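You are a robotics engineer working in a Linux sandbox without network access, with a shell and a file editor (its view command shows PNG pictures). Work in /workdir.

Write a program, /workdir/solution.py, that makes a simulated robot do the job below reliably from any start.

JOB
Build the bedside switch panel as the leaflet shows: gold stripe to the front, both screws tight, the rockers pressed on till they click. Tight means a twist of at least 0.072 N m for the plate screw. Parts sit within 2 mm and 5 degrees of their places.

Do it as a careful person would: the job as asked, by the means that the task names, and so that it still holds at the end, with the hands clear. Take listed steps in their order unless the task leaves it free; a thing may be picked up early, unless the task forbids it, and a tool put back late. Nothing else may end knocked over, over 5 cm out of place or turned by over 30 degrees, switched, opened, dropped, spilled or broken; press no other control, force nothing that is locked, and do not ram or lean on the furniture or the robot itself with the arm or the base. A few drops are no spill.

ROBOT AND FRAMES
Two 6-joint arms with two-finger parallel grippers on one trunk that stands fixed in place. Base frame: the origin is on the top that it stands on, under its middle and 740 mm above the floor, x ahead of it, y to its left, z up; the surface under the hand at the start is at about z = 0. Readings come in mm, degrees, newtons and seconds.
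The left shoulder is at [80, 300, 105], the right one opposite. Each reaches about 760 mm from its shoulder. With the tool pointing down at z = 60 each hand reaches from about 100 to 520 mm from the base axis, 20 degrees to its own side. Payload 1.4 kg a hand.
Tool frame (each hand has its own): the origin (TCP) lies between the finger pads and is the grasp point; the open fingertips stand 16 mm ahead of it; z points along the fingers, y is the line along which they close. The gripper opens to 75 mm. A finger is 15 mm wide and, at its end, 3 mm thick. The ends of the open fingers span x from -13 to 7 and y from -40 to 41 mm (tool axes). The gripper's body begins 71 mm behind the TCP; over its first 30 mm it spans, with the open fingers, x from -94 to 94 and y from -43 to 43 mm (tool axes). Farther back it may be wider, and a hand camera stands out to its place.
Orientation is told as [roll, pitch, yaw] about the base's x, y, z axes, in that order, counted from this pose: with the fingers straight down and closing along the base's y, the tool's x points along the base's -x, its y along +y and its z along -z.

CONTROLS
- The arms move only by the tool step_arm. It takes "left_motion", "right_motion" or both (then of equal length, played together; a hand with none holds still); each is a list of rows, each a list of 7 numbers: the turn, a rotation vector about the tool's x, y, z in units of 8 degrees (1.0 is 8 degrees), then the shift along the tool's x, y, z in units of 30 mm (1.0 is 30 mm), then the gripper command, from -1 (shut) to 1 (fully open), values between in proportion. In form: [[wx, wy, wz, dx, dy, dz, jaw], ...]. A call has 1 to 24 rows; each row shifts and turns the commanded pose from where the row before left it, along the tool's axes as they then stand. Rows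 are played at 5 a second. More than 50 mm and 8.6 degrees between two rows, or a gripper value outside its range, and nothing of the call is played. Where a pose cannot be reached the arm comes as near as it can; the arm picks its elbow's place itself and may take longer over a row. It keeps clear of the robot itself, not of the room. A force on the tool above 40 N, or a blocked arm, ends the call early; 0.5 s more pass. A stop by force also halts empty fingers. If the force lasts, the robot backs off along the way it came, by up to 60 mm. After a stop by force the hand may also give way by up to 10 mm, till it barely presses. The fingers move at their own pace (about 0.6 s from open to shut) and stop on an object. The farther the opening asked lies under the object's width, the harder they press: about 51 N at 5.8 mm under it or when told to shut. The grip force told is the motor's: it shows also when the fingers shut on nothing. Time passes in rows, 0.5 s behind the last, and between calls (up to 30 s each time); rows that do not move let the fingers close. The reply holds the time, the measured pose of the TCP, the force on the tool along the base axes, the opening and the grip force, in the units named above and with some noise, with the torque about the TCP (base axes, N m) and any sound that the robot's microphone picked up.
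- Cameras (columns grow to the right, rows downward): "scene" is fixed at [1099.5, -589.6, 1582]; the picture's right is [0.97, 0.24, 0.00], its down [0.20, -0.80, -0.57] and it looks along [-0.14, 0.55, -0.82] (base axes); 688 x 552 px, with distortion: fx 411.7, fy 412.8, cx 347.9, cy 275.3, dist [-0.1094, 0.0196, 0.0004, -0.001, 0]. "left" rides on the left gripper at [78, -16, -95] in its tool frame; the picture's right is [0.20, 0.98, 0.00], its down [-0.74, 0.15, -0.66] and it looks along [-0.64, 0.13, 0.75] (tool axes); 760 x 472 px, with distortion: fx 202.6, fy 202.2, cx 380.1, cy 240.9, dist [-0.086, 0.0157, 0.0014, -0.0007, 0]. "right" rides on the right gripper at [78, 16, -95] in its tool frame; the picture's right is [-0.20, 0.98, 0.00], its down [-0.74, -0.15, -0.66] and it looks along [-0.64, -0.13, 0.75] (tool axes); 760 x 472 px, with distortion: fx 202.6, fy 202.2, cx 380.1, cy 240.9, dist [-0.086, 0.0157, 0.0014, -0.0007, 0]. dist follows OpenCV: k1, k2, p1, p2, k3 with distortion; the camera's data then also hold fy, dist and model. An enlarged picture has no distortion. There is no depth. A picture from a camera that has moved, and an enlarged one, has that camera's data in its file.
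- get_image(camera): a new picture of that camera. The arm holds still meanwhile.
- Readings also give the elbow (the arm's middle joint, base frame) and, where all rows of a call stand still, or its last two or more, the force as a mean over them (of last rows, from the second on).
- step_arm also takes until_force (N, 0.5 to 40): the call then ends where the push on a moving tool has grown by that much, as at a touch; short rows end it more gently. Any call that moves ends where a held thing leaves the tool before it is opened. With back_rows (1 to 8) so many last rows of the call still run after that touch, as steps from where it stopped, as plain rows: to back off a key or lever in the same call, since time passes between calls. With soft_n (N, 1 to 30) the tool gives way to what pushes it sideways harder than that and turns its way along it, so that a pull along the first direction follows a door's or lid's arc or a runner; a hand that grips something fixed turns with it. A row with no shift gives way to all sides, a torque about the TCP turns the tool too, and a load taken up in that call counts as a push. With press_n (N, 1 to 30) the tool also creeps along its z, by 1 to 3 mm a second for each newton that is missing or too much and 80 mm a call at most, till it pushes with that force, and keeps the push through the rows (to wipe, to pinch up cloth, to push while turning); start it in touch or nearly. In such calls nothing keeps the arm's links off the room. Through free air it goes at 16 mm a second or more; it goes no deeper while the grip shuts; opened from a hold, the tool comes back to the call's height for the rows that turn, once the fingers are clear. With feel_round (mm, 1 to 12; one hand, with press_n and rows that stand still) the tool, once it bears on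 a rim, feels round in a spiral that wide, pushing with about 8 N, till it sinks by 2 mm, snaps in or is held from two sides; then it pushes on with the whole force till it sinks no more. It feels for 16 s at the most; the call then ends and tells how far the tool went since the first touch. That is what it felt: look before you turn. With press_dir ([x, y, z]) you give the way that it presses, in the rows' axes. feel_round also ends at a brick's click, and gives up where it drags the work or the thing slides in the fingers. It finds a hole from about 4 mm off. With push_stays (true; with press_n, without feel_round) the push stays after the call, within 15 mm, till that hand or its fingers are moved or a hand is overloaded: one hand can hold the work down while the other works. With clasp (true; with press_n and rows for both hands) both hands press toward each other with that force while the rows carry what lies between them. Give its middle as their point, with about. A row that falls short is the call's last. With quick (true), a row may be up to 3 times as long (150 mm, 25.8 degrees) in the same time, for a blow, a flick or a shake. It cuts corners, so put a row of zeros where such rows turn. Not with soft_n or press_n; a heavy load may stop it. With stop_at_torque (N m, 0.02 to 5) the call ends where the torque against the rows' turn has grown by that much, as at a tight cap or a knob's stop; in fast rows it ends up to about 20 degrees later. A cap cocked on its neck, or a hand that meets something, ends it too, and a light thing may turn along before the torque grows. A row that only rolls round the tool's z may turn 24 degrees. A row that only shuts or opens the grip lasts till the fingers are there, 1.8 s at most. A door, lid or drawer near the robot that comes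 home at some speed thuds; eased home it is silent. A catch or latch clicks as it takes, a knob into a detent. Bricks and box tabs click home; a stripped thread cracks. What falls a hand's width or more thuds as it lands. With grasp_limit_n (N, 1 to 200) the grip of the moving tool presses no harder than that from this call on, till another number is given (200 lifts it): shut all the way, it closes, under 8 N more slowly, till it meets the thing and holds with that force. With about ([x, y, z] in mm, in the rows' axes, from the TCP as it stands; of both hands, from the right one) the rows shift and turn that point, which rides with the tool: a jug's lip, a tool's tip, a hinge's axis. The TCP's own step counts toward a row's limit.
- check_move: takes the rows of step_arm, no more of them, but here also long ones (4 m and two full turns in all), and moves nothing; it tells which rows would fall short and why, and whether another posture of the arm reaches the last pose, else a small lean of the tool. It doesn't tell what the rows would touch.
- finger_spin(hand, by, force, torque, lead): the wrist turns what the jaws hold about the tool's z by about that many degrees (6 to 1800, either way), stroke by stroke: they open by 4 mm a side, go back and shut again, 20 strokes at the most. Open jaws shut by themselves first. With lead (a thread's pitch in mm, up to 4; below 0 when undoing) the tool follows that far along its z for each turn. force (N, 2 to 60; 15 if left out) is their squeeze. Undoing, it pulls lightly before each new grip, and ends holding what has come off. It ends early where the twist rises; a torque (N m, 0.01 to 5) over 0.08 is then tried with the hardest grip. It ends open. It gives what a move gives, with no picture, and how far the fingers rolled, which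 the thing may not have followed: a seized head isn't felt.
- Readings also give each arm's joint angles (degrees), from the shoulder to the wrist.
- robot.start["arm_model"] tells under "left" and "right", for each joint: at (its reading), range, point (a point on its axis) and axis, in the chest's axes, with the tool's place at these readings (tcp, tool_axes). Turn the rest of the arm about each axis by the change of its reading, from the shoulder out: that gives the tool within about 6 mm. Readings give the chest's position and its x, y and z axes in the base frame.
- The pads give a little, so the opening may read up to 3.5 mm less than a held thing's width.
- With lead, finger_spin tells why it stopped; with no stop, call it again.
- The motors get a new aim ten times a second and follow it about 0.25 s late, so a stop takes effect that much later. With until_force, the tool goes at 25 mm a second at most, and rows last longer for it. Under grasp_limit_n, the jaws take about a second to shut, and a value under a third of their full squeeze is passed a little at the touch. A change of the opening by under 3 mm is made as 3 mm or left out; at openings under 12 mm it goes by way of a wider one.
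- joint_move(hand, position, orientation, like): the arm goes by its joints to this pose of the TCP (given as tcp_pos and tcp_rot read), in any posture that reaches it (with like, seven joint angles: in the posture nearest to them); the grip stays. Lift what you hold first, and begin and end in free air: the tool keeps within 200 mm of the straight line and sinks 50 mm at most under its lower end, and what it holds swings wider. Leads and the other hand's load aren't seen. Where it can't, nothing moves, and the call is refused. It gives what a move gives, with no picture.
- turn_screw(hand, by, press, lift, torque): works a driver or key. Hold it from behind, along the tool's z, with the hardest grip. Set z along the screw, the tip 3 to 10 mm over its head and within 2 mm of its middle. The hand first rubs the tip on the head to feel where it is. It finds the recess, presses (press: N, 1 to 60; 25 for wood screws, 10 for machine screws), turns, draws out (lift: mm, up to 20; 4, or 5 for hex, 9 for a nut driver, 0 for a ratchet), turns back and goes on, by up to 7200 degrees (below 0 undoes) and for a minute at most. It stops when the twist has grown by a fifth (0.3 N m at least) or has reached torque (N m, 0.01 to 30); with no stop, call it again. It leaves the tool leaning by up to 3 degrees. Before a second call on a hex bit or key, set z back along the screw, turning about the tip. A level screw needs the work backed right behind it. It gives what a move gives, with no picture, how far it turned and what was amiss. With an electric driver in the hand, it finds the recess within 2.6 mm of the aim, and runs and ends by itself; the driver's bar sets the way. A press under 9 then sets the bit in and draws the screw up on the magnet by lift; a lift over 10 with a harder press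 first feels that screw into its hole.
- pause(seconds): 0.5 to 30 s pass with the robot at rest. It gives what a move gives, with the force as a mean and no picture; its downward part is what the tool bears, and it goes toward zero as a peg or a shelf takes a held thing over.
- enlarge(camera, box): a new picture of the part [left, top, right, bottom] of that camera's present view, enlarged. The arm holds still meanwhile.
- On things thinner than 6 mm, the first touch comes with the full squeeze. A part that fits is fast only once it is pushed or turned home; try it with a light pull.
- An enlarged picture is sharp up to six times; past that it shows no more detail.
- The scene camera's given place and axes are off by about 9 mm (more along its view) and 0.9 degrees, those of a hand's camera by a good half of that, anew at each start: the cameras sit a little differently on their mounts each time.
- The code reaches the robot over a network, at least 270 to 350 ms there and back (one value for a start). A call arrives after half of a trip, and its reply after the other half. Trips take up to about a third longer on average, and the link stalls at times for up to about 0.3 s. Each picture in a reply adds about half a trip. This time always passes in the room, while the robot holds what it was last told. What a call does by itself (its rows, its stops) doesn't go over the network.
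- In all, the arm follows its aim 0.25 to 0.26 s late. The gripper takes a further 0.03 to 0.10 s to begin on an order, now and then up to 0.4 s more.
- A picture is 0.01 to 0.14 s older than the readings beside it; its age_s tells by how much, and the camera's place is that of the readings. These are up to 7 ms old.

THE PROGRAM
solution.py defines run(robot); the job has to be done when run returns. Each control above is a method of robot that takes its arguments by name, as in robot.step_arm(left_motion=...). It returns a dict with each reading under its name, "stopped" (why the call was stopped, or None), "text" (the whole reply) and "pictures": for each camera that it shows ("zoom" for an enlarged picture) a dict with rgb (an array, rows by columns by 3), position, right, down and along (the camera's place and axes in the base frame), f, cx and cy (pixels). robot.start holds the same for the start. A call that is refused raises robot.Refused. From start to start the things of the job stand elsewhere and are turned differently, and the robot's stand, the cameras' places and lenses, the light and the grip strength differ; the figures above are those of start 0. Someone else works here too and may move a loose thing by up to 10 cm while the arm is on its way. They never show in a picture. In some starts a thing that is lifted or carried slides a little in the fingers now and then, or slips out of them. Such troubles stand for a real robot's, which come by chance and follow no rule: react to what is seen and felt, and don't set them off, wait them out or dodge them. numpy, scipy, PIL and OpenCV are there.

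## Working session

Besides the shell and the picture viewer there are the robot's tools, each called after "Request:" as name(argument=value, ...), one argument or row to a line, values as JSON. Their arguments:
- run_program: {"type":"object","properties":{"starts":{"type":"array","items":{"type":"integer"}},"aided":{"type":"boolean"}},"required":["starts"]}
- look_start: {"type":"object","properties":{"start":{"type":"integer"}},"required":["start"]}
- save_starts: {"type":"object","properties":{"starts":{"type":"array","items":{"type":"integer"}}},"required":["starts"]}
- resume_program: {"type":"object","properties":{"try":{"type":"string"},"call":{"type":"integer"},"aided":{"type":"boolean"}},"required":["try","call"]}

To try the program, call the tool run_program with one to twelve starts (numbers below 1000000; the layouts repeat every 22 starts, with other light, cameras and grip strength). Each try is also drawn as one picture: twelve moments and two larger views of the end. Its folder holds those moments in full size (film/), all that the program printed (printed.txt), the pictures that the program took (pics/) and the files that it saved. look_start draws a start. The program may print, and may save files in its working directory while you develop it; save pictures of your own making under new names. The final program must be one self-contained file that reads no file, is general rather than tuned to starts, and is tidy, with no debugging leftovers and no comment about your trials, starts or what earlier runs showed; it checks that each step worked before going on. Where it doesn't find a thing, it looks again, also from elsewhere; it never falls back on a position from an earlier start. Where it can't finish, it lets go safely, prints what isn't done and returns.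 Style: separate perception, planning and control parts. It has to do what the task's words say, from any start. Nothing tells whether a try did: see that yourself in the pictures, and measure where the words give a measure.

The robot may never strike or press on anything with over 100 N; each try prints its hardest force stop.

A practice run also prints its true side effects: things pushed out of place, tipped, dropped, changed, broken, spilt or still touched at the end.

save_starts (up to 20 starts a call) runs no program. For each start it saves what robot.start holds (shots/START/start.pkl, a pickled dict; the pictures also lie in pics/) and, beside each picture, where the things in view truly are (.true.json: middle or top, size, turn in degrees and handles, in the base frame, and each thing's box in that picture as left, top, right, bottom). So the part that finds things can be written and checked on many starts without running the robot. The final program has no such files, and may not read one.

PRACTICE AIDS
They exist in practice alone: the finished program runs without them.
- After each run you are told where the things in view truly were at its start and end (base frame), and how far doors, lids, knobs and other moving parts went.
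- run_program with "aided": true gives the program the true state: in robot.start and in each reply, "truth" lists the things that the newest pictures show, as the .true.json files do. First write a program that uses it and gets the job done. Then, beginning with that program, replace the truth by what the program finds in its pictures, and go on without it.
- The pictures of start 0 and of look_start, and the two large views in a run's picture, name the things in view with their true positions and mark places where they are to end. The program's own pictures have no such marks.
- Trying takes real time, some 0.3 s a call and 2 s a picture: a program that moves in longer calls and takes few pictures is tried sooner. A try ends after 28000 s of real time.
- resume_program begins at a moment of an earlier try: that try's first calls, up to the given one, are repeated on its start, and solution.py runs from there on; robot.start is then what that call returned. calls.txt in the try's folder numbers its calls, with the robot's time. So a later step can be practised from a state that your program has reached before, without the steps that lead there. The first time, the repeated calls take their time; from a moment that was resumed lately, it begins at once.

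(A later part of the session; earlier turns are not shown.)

View /workdir/tmp/m1.png

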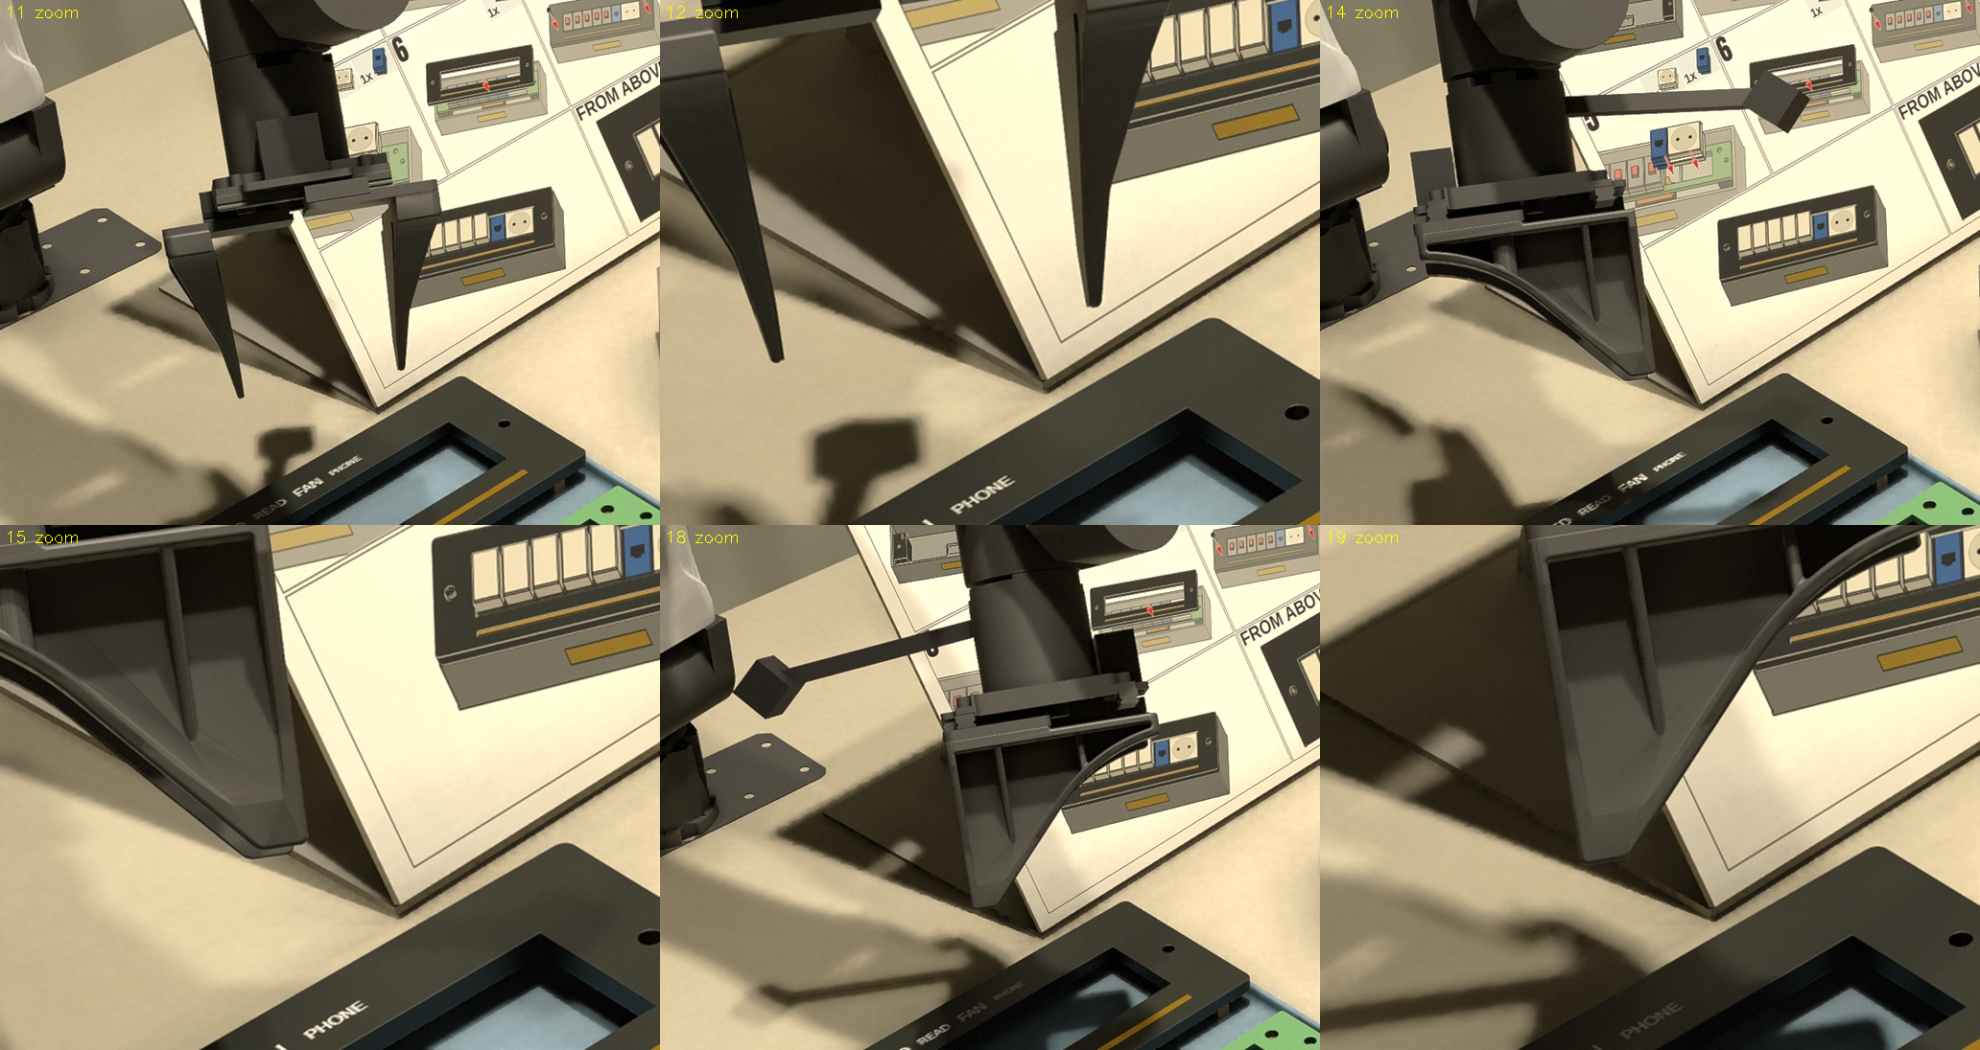

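```bash
cd /workdir && ls -la . src tmp runs && wc -l src/*.py
```

```text
.:
total 88
drwxr-xr-x  9 agent agent  4096 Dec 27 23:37 .
drwxr-xr-x 22 root  root   4096 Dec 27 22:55 ..
drwxr-xr-x  2 agent agent  4096 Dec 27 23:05 data
-rw-r--r--  1 agent agent   552 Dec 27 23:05 dev.py
-rw-r--r--  1 agent agent   728 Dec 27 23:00 montage.py
drwxr-xr-x  2 agent agent  4096 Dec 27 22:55 pics
-rwxr-xr-x  1 agent agent    75 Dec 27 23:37 py
drwxr-xr-x 16 agent agent  4096 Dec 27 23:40 runs
drwxr-xr-x 21 agent agent  4096 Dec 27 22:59 shots
-rw-r--r--  1 agent agent   546 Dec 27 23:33 show.py
-rw-r--r--  1 agent agent 28197 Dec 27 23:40 solution.py
drwxr-xr-x  2 agent agent  4096 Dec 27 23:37 src
drwxr-xr-x  3 agent agent  4096 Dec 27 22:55 start0
drwxr-xr-x  2 agent agent  4096 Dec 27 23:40 tmp
-rw-r--r--  1 agent agent   599 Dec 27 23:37 vis.py

runs:
total 64
drwxr-xr-x 16 agent agent 4096 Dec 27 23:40 .
drwxr-xr-x  9 agent agent 4096 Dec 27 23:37 ..
drwxr-xr-x  3 agent agent 4096 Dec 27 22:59 002_start1
drwxr-xr-x  4 agent agent 4096 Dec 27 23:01 003_start1
drwxr-xr-x  4 agent agent 4096 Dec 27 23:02 004_start1
drwxr-xr-x  4 agent agent 4096 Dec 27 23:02 004_start14
drwxr-xr-x  4 agent agent 4096 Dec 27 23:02 004_start19
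drwxr-xr-x  4 agent agent 4096 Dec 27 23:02 004_start3
drwxr-xr-x  4 agent agent 4096 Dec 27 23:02 004_start6
drwxr-xr-x  4 agent agent 4096 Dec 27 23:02 004_start7
drwxr-xr-x  4 agent agent 4096 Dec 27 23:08 005_start1
drwxr-xr-x  4 agent agent 4096 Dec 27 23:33 006_start1
drwxr-xr-x  4 agent agent 4096 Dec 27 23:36 007_start1
drwxr-xr-x  4 agent agent 4096 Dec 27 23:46 008_start1
drwxr-xr-x  4 agent agent 4096 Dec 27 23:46 008_start3
drwxr-xr-x  4 agent agent 4096 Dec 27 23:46 008_start7

src:
total 40
drwxr-xr-x 2 agent agent  4096 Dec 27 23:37 .
drwxr-xr-x 9 agent agent  4096 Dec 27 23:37 ..
-rw-r--r-- 1 agent agent   978 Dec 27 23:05 devlog.py
-rw-r--r-- 1 agent agent  5093 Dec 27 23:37 geom.py
-rw-r--r-- 1 agent agent 17324 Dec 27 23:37 vision.py

tmp:
total 4184
drwxr-xr-x 2 agent agent    4096 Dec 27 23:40 .
drwxr-xr-x 9 agent agent    4096 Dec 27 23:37 ..
-rw-r--r-- 1 agent agent    3147 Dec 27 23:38 ba.py
-rw-r--r-- 1 agent agent     746 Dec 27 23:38 ba1.py
-rw-r--r-- 1 agent agent    1523 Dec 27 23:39 ba2.py
-rw-r--r-- 1 agent agent    2328 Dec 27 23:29 base0.py
-rw-r--r-- 1 agent agent     636 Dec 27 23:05 e1.py
-rw-r--r-- 1 agent agent    1900 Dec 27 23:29 e2.py
-rw-r--r-- 1 agent agent     825 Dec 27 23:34 e3.py
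-rw-r--r-- 1 agent agent    2474 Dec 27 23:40 e4.py
-rw-r--r-- 1 agent agent    1265 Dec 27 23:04 k.py
-rw-r--r-- 1 agent agent 2720418 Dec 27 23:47 m1.png
-rw-r--r-- 1 agent agent 1504285 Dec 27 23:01 m2.png
-rw-r--r-- 1 agent agent    3893 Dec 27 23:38 pm.py
-rw-r--r-- 1 agent agent    1687 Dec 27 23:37 top.py
   21 src/devlog.py
  150 src/geom.py
  338 src/vision.py
  509 total
```

```bash
cd /workdir && cat src/geom.py src/vision.py
```

```text
import time

import cv2
import numpy as np
from scipy import ndimage
from scipy.optimize import least_squares
from scipy.spatial import ConvexHull
from scipy.spatial.transform import Rotation

# ======================================================================================
# Geometry and kinematics (mm and degrees; poses are 4 x 4 matrices)
# ======================================================================================

DOWN = np.diag([-1.0, 1.0, -1.0])


def rot(axis, degrees):
    """Rotation matrix about a coordinate axis ('x', 'y' or 'z')."""
    c, s = np.cos(np.radians(degrees)), np.sin(np.radians(degrees))
    i, j = {"x": (1, 2), "y": (2, 0), "z": (0, 1)}[axis]
    R = np.eye(3)
    R[i, i], R[i, j], R[j, i], R[j, j] = c, -s, s, c
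    return R


def from_rotvec(degrees):
    return cv2.Rodrigues(np.radians(np.asarray(degrees, float)))[0]


def rotvec(R):
    return np.degrees(Rotation.from_matrix(R[:3, :3]).as_rotvec())


def pose(p=(0, 0, 0), R=None):
    T = np.eye(4)
    T[:3, 3] = p
    if R is not None:
        T[:3, :3] = R
    return T


def flat_pose(x, y, z, yaw):
    return pose((x, y, z), rot("z", yaw))


def inv(T):
    return pose(-T[:3, :3].T @ T[:3, 3], T[:3, :3].T)


def apply(T, points):
    return np.asarray(points, float) @ T[:3, :3].T + T[:3, 3]


def shifted(T, d):
    return pose(T[:3, 3] + d, T[:3, :3])


def yaw_of(T):
    return np.degrees(np.arctan2(T[1, 0] - T[0, 1], T[0, 0] + T[1, 1]))


def tilt_of(T):
    return np.degrees(np.arccos(np.clip(abs(T[2, 2]), 0, 1)))


def wrap(degrees, period=360.0):
    return (degrees + period / 2) % period - period / 2


def twist(T):
    """Shift and rotation vector of a pose, as six numbers."""
    return np.r_[T[:3, 3], rotvec(T)]


def from_twist(v):
    return pose(v[:3], from_rotvec(v[3:]))


def blend(A, B, t):
    """The pose at fraction t of the straight way from A to B."""
    turn = rotvec(A[:3, :3].T @ B[:3, :3])
    return pose(A[:3, 3] + t * (B[:3, 3] - A[:3, 3]), A[:3, :3] @ from_rotvec(t * turn))


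def reading_pose(position, angles):
    return pose(position, rot("z", angles[2]) @ rot("y", angles[1]) @ rot("x", angles[0]) @ DOWN)


def reading_angles(T):
    return Rotation.from_matrix(T[:3, :3] @ DOWN).as_euler("xyz", degrees=True)


class Kinematics:
    """One arm: base turn, shoulder, elbow, wrist pitch, wrist swing and tool roll."""

    LOW = np.array([-148.0, -88.0, 2.0, -88.0, 2.0, -118.0])
    HIGH = np.array([173.0, 118.0, 175.0, 88.0, 178.0, 118.0])
    SHOULDER = (20.0, 105.0)
    UPPER, FORE, WRIST, HAND, OFFSET = 264.0, (245.0, 60.0), 74.0, 166.3, 44.0

    def __init__(self, side):
        self.sign = 1.0 if side == "left" else -1.0
        self.base = np.array([60.0, 300.0 * self.sign, 0.0])

    def frames(self, q):
        """Point and axis of each joint, and the tool's pose."""
        s = self.sign
        R1 = rot("z", -s * q[0])
        R2 = R1 @ rot("y", q[1])
        R3 = R2 @ rot("y", q[2] - 90)
        R4 = R3 @ rot("y", q[3] - 90)
        R5 = R4 @ rot("x", s * (q[4] - 90))
        R6 = R5 @ rot("z", s * q[5])
        p2 = self.base + R1 @ [self.SHOULDER[0], 0, self.SHOULDER[1]]
        p3 = p2 + R2[:, 2] * self.UPPER
        p4 = p3 + R3 @ [self.FORE[0], 0, self.FORE[1]]
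        p5 = p4 - R4[:, 2] * self.WRIST
        tcp = p5 + R6 @ [-self.OFFSET, 0, -self.HAND]
        points = np.array([self.base, p2, p3, p4, p5, p5])
        axes = np.array([-s * R1[:, 2], R1[:, 1], R1[:, 1], R1[:, 1], s * R4[:, 0], s * R5[:, 2]])
        return points, axes, pose(tcp, R6 @ DOWN)

    def forward(self, q):
        return self.frames(q)[2]

    def inverse(self, T):
        """Joint angles (elbow up) and the reach left over in mm, negative when out of reach."""
        s = self.sign
        x, z = T[:3, 0], T[:3, 2]
        p5 = T[:3, 3] - self.OFFSET * x - self.HAND * z - self.base
        heading = np.arctan2(p5[1], p5[0])
        out = np.array([np.cos(heading), np.sin(heading), 0.0])
        side = np.array([-out[1], out[0], 0.0])
        lean = np.arctan2(z @ out, -z[2])
        swing = np.arcsin(np.clip(z @ side, -1, 1))
        axis5 = np.cos(lean) * out + [0, 0, np.sin(lean)]
        roll = np.arctan2(np.cross(axis5, -x) @ -z, axis5 @ -x)
        r = p5 @ out - self.WRIST * np.sin(lean) - self.SHOULDER[0]
        h = p5[2] + self.WRIST * np.cos(lean) - self.SHOULDER[1]
        fore, span = np.hypot(*self.FORE), np.hypot(r, h)
        bend = np.arccos(np.clip((span ** 2 - self.UPPER ** 2 - fore ** 2) / (2 * self.UPPER * fore), -1, 1))
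        q2 = np.arctan2(r, h) - np.arctan2(fore * np.sin(bend), self.UPPER + fore * np.cos(bend))
        q3 = bend + np.arctan2(self.FORE[1], self.FORE[0])
        q = np.degrees([-s * heading, q2, q3, np.pi - lean - q2 - q3, np.pi / 2 + s * swing, s * roll])
        return q, self.UPPER + fore - span

    def margin(self, T):
        """Room left at this pose, in degrees, to the nearest joint limit or the stretched elbow."""
        q, spare = self.inverse(T)
        return min((q - self.LOW).min(), (self.HIGH - q).min(), (spare - 8.0) * 0.7)


# ======================================================================================
# Perception: pictures, edge models and fitting
# ======================================================================================

X, Y, Z = np.eye(3)


def unit(v):
    return v / (np.linalg.norm(v, axis=-1, keepdims=True) + 1e-12)


def dot(a, b):
    return np.einsum("...i,...i->...", a, b)


class Picture:
    """A picture with its lens. `told` is the camera's pose as read, `pose` as best known."""

    def __init__(self, data):
        self.rgb = np.ascontiguousarray(data["rgb"])
        self.size = np.array(self.rgb.shape[1::-1])
        self.focal = np.array([data["f"], data.get("fy", data["f"])], float)
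        self.centre = np.array([data["cx"], data["cy"]], float)
        self.dist = np.array(data.get("dist", np.zeros(5)), float)
        u, _, vt = np.linalg.svd(np.array([data["right"], data["down"], data["along"]], float).T)
        self.told = pose(data["position"], u @ vt)
        self.pose = self.told
        self.hidden_by = []
        self.smooth = cv2.GaussianBlur(self.rgb.astype(np.float32), (0, 0), 0.7)
        self._maps = {}

    def project(self, points):
        """Pixels of base-frame points; far outside the picture for points behind the lens."""
        c = (np.asarray(points, float) - self.pose[:3, 3]) @ self.pose[:3, :3]
        depth = np.maximum(c[..., 2], 1e-3)
        x, y = c[..., 0] / depth, c[..., 1] / depth
        if self.dist.any():
            k1, k2, p1, p2, _ = self.dist
            r2 = np.minimum(x * x + y * y, 12.0)
            gain = 1 + r2 * (k1 + k2 * r2)
            x, y = x * gain + 2 * p1 * x * y + p2 * (r2 + 2 * x * x), y * gain + p1 * (r2 + 2 * y * y) + 2 * p2 * x * y
        return np.clip(np.stack([x, y], -1) * self.focal + self.centre, -2e4, 2e4)

    def rays(self, uv):
        """Base-frame directions through these pixels."""
        K = np.array([[self.focal[0], 0, self.centre[0]], [0, self.focal[1], self.centre[1]], [0, 0, 1]])
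        stop = (cv2.TERM_CRITERIA_COUNT, 30, 0)
        xy = cv2.undistortPointsIter(np.asarray(uv, float).reshape(-1, 1, 2), K, self.dist, None, None, stop)[:, 0]
        return unit(np.c_[xy, np.ones(len(xy))] @ self.pose[:3, :3].T)

    def on_level(self, uv, z):
        d = self.rays(uv)
        return self.pose[:3, 3] + d * ((z - self.pose[2, 3]) / np.minimum(d[:, 2:], -1e-3))

    def inside(self, uv, rim=3):
        return ((uv >= rim) & (uv <= self.size - 1 - rim)).all(-1)

    def read(self, uv):
        """Colours at an array of pixels."""
        flat = np.asarray(uv, np.float32).reshape(-1, 2)
        rows = np.resize(flat, (-(-len(flat) // 1024), 1024, 2))
        values = cv2.remap(self.smooth, rows, None, cv2.INTER_LINEAR, borderMode=cv2.BORDER_REPLICATE)
        return values.reshape(-1, 3)[:len(flat)].reshape(np.shape(uv)[:-1] + (3,))

    def clear(self, points, others=()):
        """Which points lie in the picture with nothing known in front of them."""
        ok = self.inside(self.project(points))
        for shape, T in list(self.hidden_by) + list(others):
            back = inv(T)
            ok[ok] = ~shape.hides(apply(back, points[ok]), apply(back, self.pose[:3, 3]))
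        return ok

    def edge_maps(self, spread):
        """Edge strength (0 to 1) for each of 12 directions, widened by `spread` pixels."""
        if spread not in self._maps:
            shrink = max(1, spread // 2)
            img = cv2.resize(self.smooth, None, fx=1 / shrink, fy=1 / shrink, interpolation=cv2.INTER_AREA)
            gx, gy = (cv2.Sobel(img, cv2.CV_32F, i, 1 - i, scale=0.125) for i in (1, 0))
            xx, xy, yy = (cv2.blur(dot(a, b), (3, 3)) for a, b in ((gx, gx), (gx, gy), (gy, gy)))
            level = cv2.blur(img.mean(2), (5, 5)) + 25.0
            reach = max(1, round(spread / shrink))
            maps = []
            for a in np.arange(12) * np.pi / 12:
                c, s = np.cos(a), np.sin(a)
                across = np.sqrt(np.maximum(c * c * xx + 2 * c * s * xy + s * s * yy, 0))
                along = np.sqrt(np.maximum(s * s * xx - 2 * c * s * xy + c * c * yy, 0))
                g = (np.maximum(across - 1.8 * along, 0) / level).astype(np.float32)
                g = cv2.dilate(g / (g + 0.06), np.ones((2 * reach - 1,) * 2, np.uint8))
                maps.append(np.pad(cv2.GaussianBlur(g, (0, 0), 0.6 * reach), 1))
            self._maps[spread] = shrink, np.array(maps)
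        return self._maps[spread]


class Shape:
    """A thing's edges and the convex solids that hide what lies behind them."""

    def __init__(self):
        self.edges = np.zeros((0, 14))
        self.solids = []
        self.corners = np.zeros((0, 3))

    def line(self, a, b, n1, n2=None, fillet=0.0, weight=1.0):
        """An edge between faces with these normals; a painted line has only one."""
        row = np.r_[a, b, n1, n1 if n2 is None else n2, fillet, weight]
        self.edges = np.vstack([self.edges, row])
        return self

    def solid(self, points):
        points = np.asarray(points, float)
        planes = np.unique(ConvexHull(points).equations.round(5), axis=0)
        self.solids.append(planes)
        self.corners = np.vstack([self.corners, points])
        return self

    def cuboid(self, xs, ys, zs):
        return self.solid([[x, y, z] for x in xs for y in ys for z in zs])

    def rim(self, xs, ys, z, face=Z, out=1, fillet=0.0, weight=1.0, gap=0.5):
        """A level rectangle of edges: out is 1 round a block, -1 round an opening, 0 for paint."""
        for side, y in zip((-1, 1), ys):
            self.line((xs[0] + gap, y, z), (xs[1] - gap, y, z), face, side * out * Y if out else None, fillet, weight)
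        for side, x in zip((-1, 1), xs):
            self.line((x, ys[0] + gap, z), (x, ys[1] - gap, z), face, side * out * X if out else None, fillet, weight)
        return self

    def block(self, xs, ys, zs, fillet=0.0, corner=None, weight=1.0, foot=0.3, filled=True):
        corner = fillet if corner is None else corner
        self.rim(xs, ys, zs[1], Z, 1, fillet, weight, corner + 0.5)
        if foot:
            self.rim(xs, ys, zs[0], -Z, 1, 0.0, weight * foot, corner + 0.5)
        if zs[1] - zs[0] > 2 * fillet + 3:
            for i, x in zip((-1, 1), xs):
                for j, y in zip((-1, 1), ys):
                    self.line((x, y, zs[0] + 0.5), (x, y, zs[1] - fillet - 0.5), i * X, j * Y, corner, weight)
        return self.cuboid(xs, ys, zs) if filled else self

    def circle(self, centre, radius, face=Z, out=0, fillet=0.0, weight=1.0, count=16):
        for a in np.arange(count) * 2 * np.pi / count:
            radial, along = np.array([np.cos(a), np.sin(a), 0]), np.array([-np.sin(a), np.cos(a), 0])
            middle, half = centre + radius * radial, along * radius * np.pi / count * 0.7
            self.line(middle - half, middle + half, face, out * radial if out else None, fillet, weight)
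        return self

    def rod(self, x, y, zs, radius, weight=1.0):
        """An upright cylinder, seen by its two outlines."""
        for a, b in (zs, zs[::-1]):
            self.line((x, y, a), (x, y, b), np.zeros(3), None, radius, weight)
        ring = [(x + radius * np.cos(a), y + radius * np.sin(a)) for a in np.arange(8) * np.pi / 4]
        return self.solid([(*p, z) for p in ring for z in zs])

    def add(self, other, T=np.eye(4), weight=1.0):
        """Join another shape, standing at pose T in this one's frame."""
        e, R = other.edges, T[:3, :3]
        if weight:
            moved = np.c_[apply(T, e[:, 0:3]), apply(T, e[:, 3:6]), e[:, 6:9] @ R.T, e[:, 9:12] @ R.T,
                          e[:, 12], e[:, 13] * weight]
            self.edges = np.vstack([self.edges, moved])
        for planes in other.solids:
            normals = planes[:, :3] @ R.T
            self.solids.append(np.c_[normals, planes[:, 3] - normals @ T[:3, 3]])
        self.corners = np.vstack([self.corners, apply(T, other.corners)])
        return self

    def hides(self, points, eye, slack=0.12):
        """Whether the way from each point to the eye leads through a solid."""
        hidden = np.zeros(len(points), bool)
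        for planes in self.solids:
            start = points @ planes[:, :3].T + planes[:, 3] + slack
            rate = (eye - points) @ planes[:, :3].T
            t = -start / np.where(np.abs(rate) < 1e-9, 1e-9, rate)
            enter = np.where(rate < 0, t, 0).max(1, initial=0)
            leave = np.where(rate >= 0, t, 1).min(1, initial=1)
            hidden |= enter < leave
        return hidden

    def outline(self, index, fraction, eye):
        """Points, directions and weights of edge samples as they show from the eye."""
        e = self.edges[index]
        n1, n2, fillet = e[:, 6:9], e[:, 9:12], e[:, 12:13]
        along = unit(e[:, 3:6] - e[:, 0:3])
        points = e[:, 0:3] + fraction[:, None] * (e[:, 3:6] - e[:, 0:3])
        view = unit(eye - points)
        f1, f2 = dot(n1, view), dot(n2, view)
        is_rod, is_paint = ~n1.any(1), dot(n1, n2) > 0.99
        crease = (np.minimum(f1, f2) > 0) & ~is_paint
        sideways = unit(np.cross(along, view))
        sideways *= np.where(is_rod | (dot(sideways, n1 + n2) > 0), 1, -1)[:, None]
        bulge = np.where(crease[:, None], unit(n1 + n2), sideways)
        points = points + fillet * (bulge - (n1 + n2))
        weight = e[:, 13] * (is_rod | (np.maximum(f1, f2) > 0.08)) * np.where(crease & (fillet[:, 0] > 0.4), 0.25, 1)
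        return points, along, weight, points + fillet * (n1 + n2 + is_rod[:, None] * 0.1 * bulge) * 0.6

    def samples(self, T, pic, step, others=()):
        """Edge samples about `step` pixels apart that the picture shows of this shape at pose T."""
        a, b = self.edges[:, 0:3], self.edges[:, 3:6]
        distance = np.linalg.norm(apply(T, (a + b) / 2) - pic.pose[:3, 3], axis=1)
        length = np.linalg.norm(b - a, axis=1) * pic.focal[0] / np.maximum(distance, 60)
        count = np.clip(np.round(length / step), 1, 200).astype(int)
        index = np.repeat(np.arange(len(a)), count)
        fraction = (np.arange(len(index)) - np.repeat(np.cumsum(count) - count, count) + 0.5) / count[index]
        eye = apply(inv(T), pic.pose[:3, 3])
        _, _, weight, outer = self.outline(index, fraction, eye)
        ok = weight > 0
        ok[ok] = pic.clear(apply(T, outer[ok]), others)
        ok[ok] = ~self.hides(outer[ok], eye)
        return index[ok], fraction[ok], np.minimum(length / step, 1)[index[ok]]


class Trace:
    """The visible edge samples of a shape in one picture."""

    def __init__(self, shape, T, pic, step=6.0, others=()):
        self.pic = pic
        self.index, self.fraction, share = shape.samples(T, pic, step, others)
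        local, along, weight, _ = shape.outline(self.index, self.fraction, apply(inv(T), pic.pose[:3, 3]))
        self.points, self.weight = apply(T, local), weight * share
        self.uv = pic.project(self.points)
        self.slope = np.stack([pic.project(self.points + 0.1 * a) - self.uv for a in np.eye(3)], -1) * 10
        tangent = unit(np.einsum("nij,nj->ni", self.slope, along @ T[:3, :3].T))
        self.normal = np.c_[-tangent[:, 1], tangent[:, 0]]

    def motion(self, centre):
        """Pixel motion (n x 2 x 6) for shifts in mm and turns in degrees about the centre."""
        turn = np.cross((self.points - centre)[:, None, :], self.slope) * np.pi / 180
        return np.concatenate([self.slope, turn], 2)

    def peaks(self, reach, keep=4):
        """Offsets along the normals, and strengths from 0 to 1, of the picture's edges near each sample."""
        steps = np.arange(-reach - 2, reach + 3)
        line = self.uv[:, None] + steps[:, None] * self.normal[:, None]
        tangent = np.c_[self.normal[:, 1], -self.normal[:, 0]][:, None]
        colours = sum(self.pic.read(line + t * tangent) for t in (-2, -1, 0, 1, 2)) / 5
        slope = np.linalg.norm(colours[:, 2:] - colours[:, :-2], axis=2) / 2
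        level = ndimage.uniform_filter1d(colours.mean(2), 5, axis=1)[:, 2:-2] + 25.0
        before, here, after = slope[:, :-2], slope[:, 1:-1], slope[:, 2:]
        strength = np.maximum(here - 0.8, 0) / level * ((here > before) & (here >= after))
        strength *= self.pic.inside(line[:, 2:-2], 1)
        offset = steps[2:-2] + 0.5 * (before - after) / np.minimum(before - 2 * here + after, -1e-6)
        best = np.argsort(-strength, axis=1)[:, :keep]
        strength = np.take_along_axis(strength, best, 1)
        return np.take_along_axis(offset, best, 1), strength / (strength + 0.05)


class Fit:
    """A fitted pose, its covariance (shift, then turn, base axes) and the share of edges that were found."""

    def __init__(self, T, covariance, support, amount):
        self.pose, self.covariance, self.support, self.amount = T, covariance, support, amount


def nudged(T, v):
    """T shifted, and turned about its own origin, along the base axes."""
    return pose(T[:3, 3] + v[:3], from_rotvec(v[3:]) @ T[:3, :3])


def difference(T, T0):
    return np.r_[T[:3, 3] - T0[:3, 3], rotvec(T[:3, :3] @ T0[:3, :3].T)]


def refine(shape, T, pics, sigma, others=(), prior=None, widths=(4.0, 2.0, 1.0)):
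    """Pull a shape's pose onto the edges of the pictures. sigma says how far it may lie from the prior."""
    prior = T if prior is None else prior
    sigma = np.asarray(sigma, float)
    stiffness = np.diag(sigma ** -2.0) if sigma.ndim == 1 else np.linalg.inv(sigma)
    normal, support, amount = stiffness, 0.0, 0.0
    for width in widths:
        traces = [t for t in (Trace(shape, T, p, 6.0, others) for p in pics) if len(t.uv)]
        if not traces:
            break
        offsets, strengths = map(np.vstack, zip(*(t.peaks(int(2.5 * width) + 1) for t in traces)))
        J = np.vstack([np.einsum("ni,nij->nj", t.normal, t.motion(T[:3, 3])) for t in traces])
        weight = np.concatenate([t.weight for t in traces])
        away, v = difference(T, prior), np.zeros(6)
        for w in np.linspace(width, 0.65 * width, 6):
            misfit = offsets - (J @ v)[:, None]
            belief = strengths * np.exp(-0.5 * (misfit / w) ** 2)
            belief /= belief.sum(1, keepdims=True) + 0.3
            trust = weight * belief.sum(1) / (3.0 * w * w)
            target = (belief * offsets).sum(1) / (belief.sum(1) + 1e-9)
            normal = J.T @ (J * trust[:, None]) + stiffness
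            v = np.linalg.solve(normal, J.T @ (trust * target) - stiffness @ away)
        T = nudged(T, v)
        hit = (strengths * np.exp(-0.5 * ((offsets - (J @ v)[:, None]) / 1.2) ** 2)).max(1)
        support, amount = weight @ hit / weight.sum(), weight.sum()
    return Fit(T, np.linalg.inv(normal), support, amount)


def lattice(**ranges):
    """All combinations of offsets; each of x, y, z, roll, pitch, yaw is given as (reach, step)."""
    axes = []
    for name in ("x", "y", "z", "roll", "pitch", "yaw"):
        reach, step = ranges.get(name, (0, 1))
        n = int(np.ceil(reach / step - 1e-6))
        axes.append(np.arange(-n, n + 1) * step)
    return np.stack(np.meshgrid(*axes, indexing="ij"), -1).reshape(-1, 6)


def score_offsets(shape, T, pics, offsets, blur, others=(), most=260):
    """How well the shape's edges meet the pictures' edges, for each small offset from T; blur in mm."""
    total, amount = np.zeros(len(offsets)), 1e-6
    for pic in pics:
        trace = Trace(shape, T, pic, 8.0, others)
        if len(trace.uv) < 4:
            continue
        pick = np.linspace(0, len(trace.uv) - 1, min(most, len(trace.uv))).astype(int)
        scale = np.median(np.linalg.norm(trace.slope, axis=(1, 2))) / np.sqrt(2)
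        shrink, maps = pic.edge_maps(int(np.clip(round(blur * scale), 1, 10)))
        motion = (trace.motion(T[:3, 3])[pick] / shrink).astype(np.float32)
        uv = ((trace.uv[pick] + 0.5) / shrink + 1).astype(np.float32)
        turn = np.round(np.arctan2(trace.normal[pick, 1], trace.normal[pick, 0]) * 12 / np.pi).astype(int) % 12
        weight = trace.weight[pick] * len(trace.uv) / len(pick)
        for i in range(0, len(offsets), 4000):
            chunk = offsets[i:i + 4000].astype(np.float32)
            u = np.clip(uv[:, 0] + chunk @ motion[:, 0].T, 0, maps.shape[2] - 1).astype(int)
            v = np.clip(uv[:, 1] + chunk @ motion[:, 1].T, 0, maps.shape[1] - 1).astype(int)
            total[i:i + 4000] += maps[turn, v, u] @ weight
        amount += weight.sum()
    return total / amount


def best_apart(offsets, scores, count, apart):
    """Indices of the best-scoring offsets that lie at least `apart` (six numbers) from one another."""
    scores, chosen = scores.copy(), []
    while len(chosen) < count and np.isfinite(scores.max()):
        chosen.append(int(scores.argmax()))
        scores[(np.abs(offsets - offsets[chosen[-1]]) <= apart).all(1)] = -np.inf
    return chosen


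def locate(shape, T, pics, offsets, blur, sigma, others=(), tries=3):
    """Search the offsets round T, refine the best few and return the best fit."""
    scores = score_offsets(shape, T, pics, offsets, blur, others)
    apart = np.r_[[1.6 * blur] * 3, [4.0] * 3]
    fits = [refine(shape, nudged(T, offsets[i]), pics, sigma, others, prior=T)
            for i in best_apart(offsets, scores, tries, apart)]
    return max(fits, key=lambda fit: fit.support)
```

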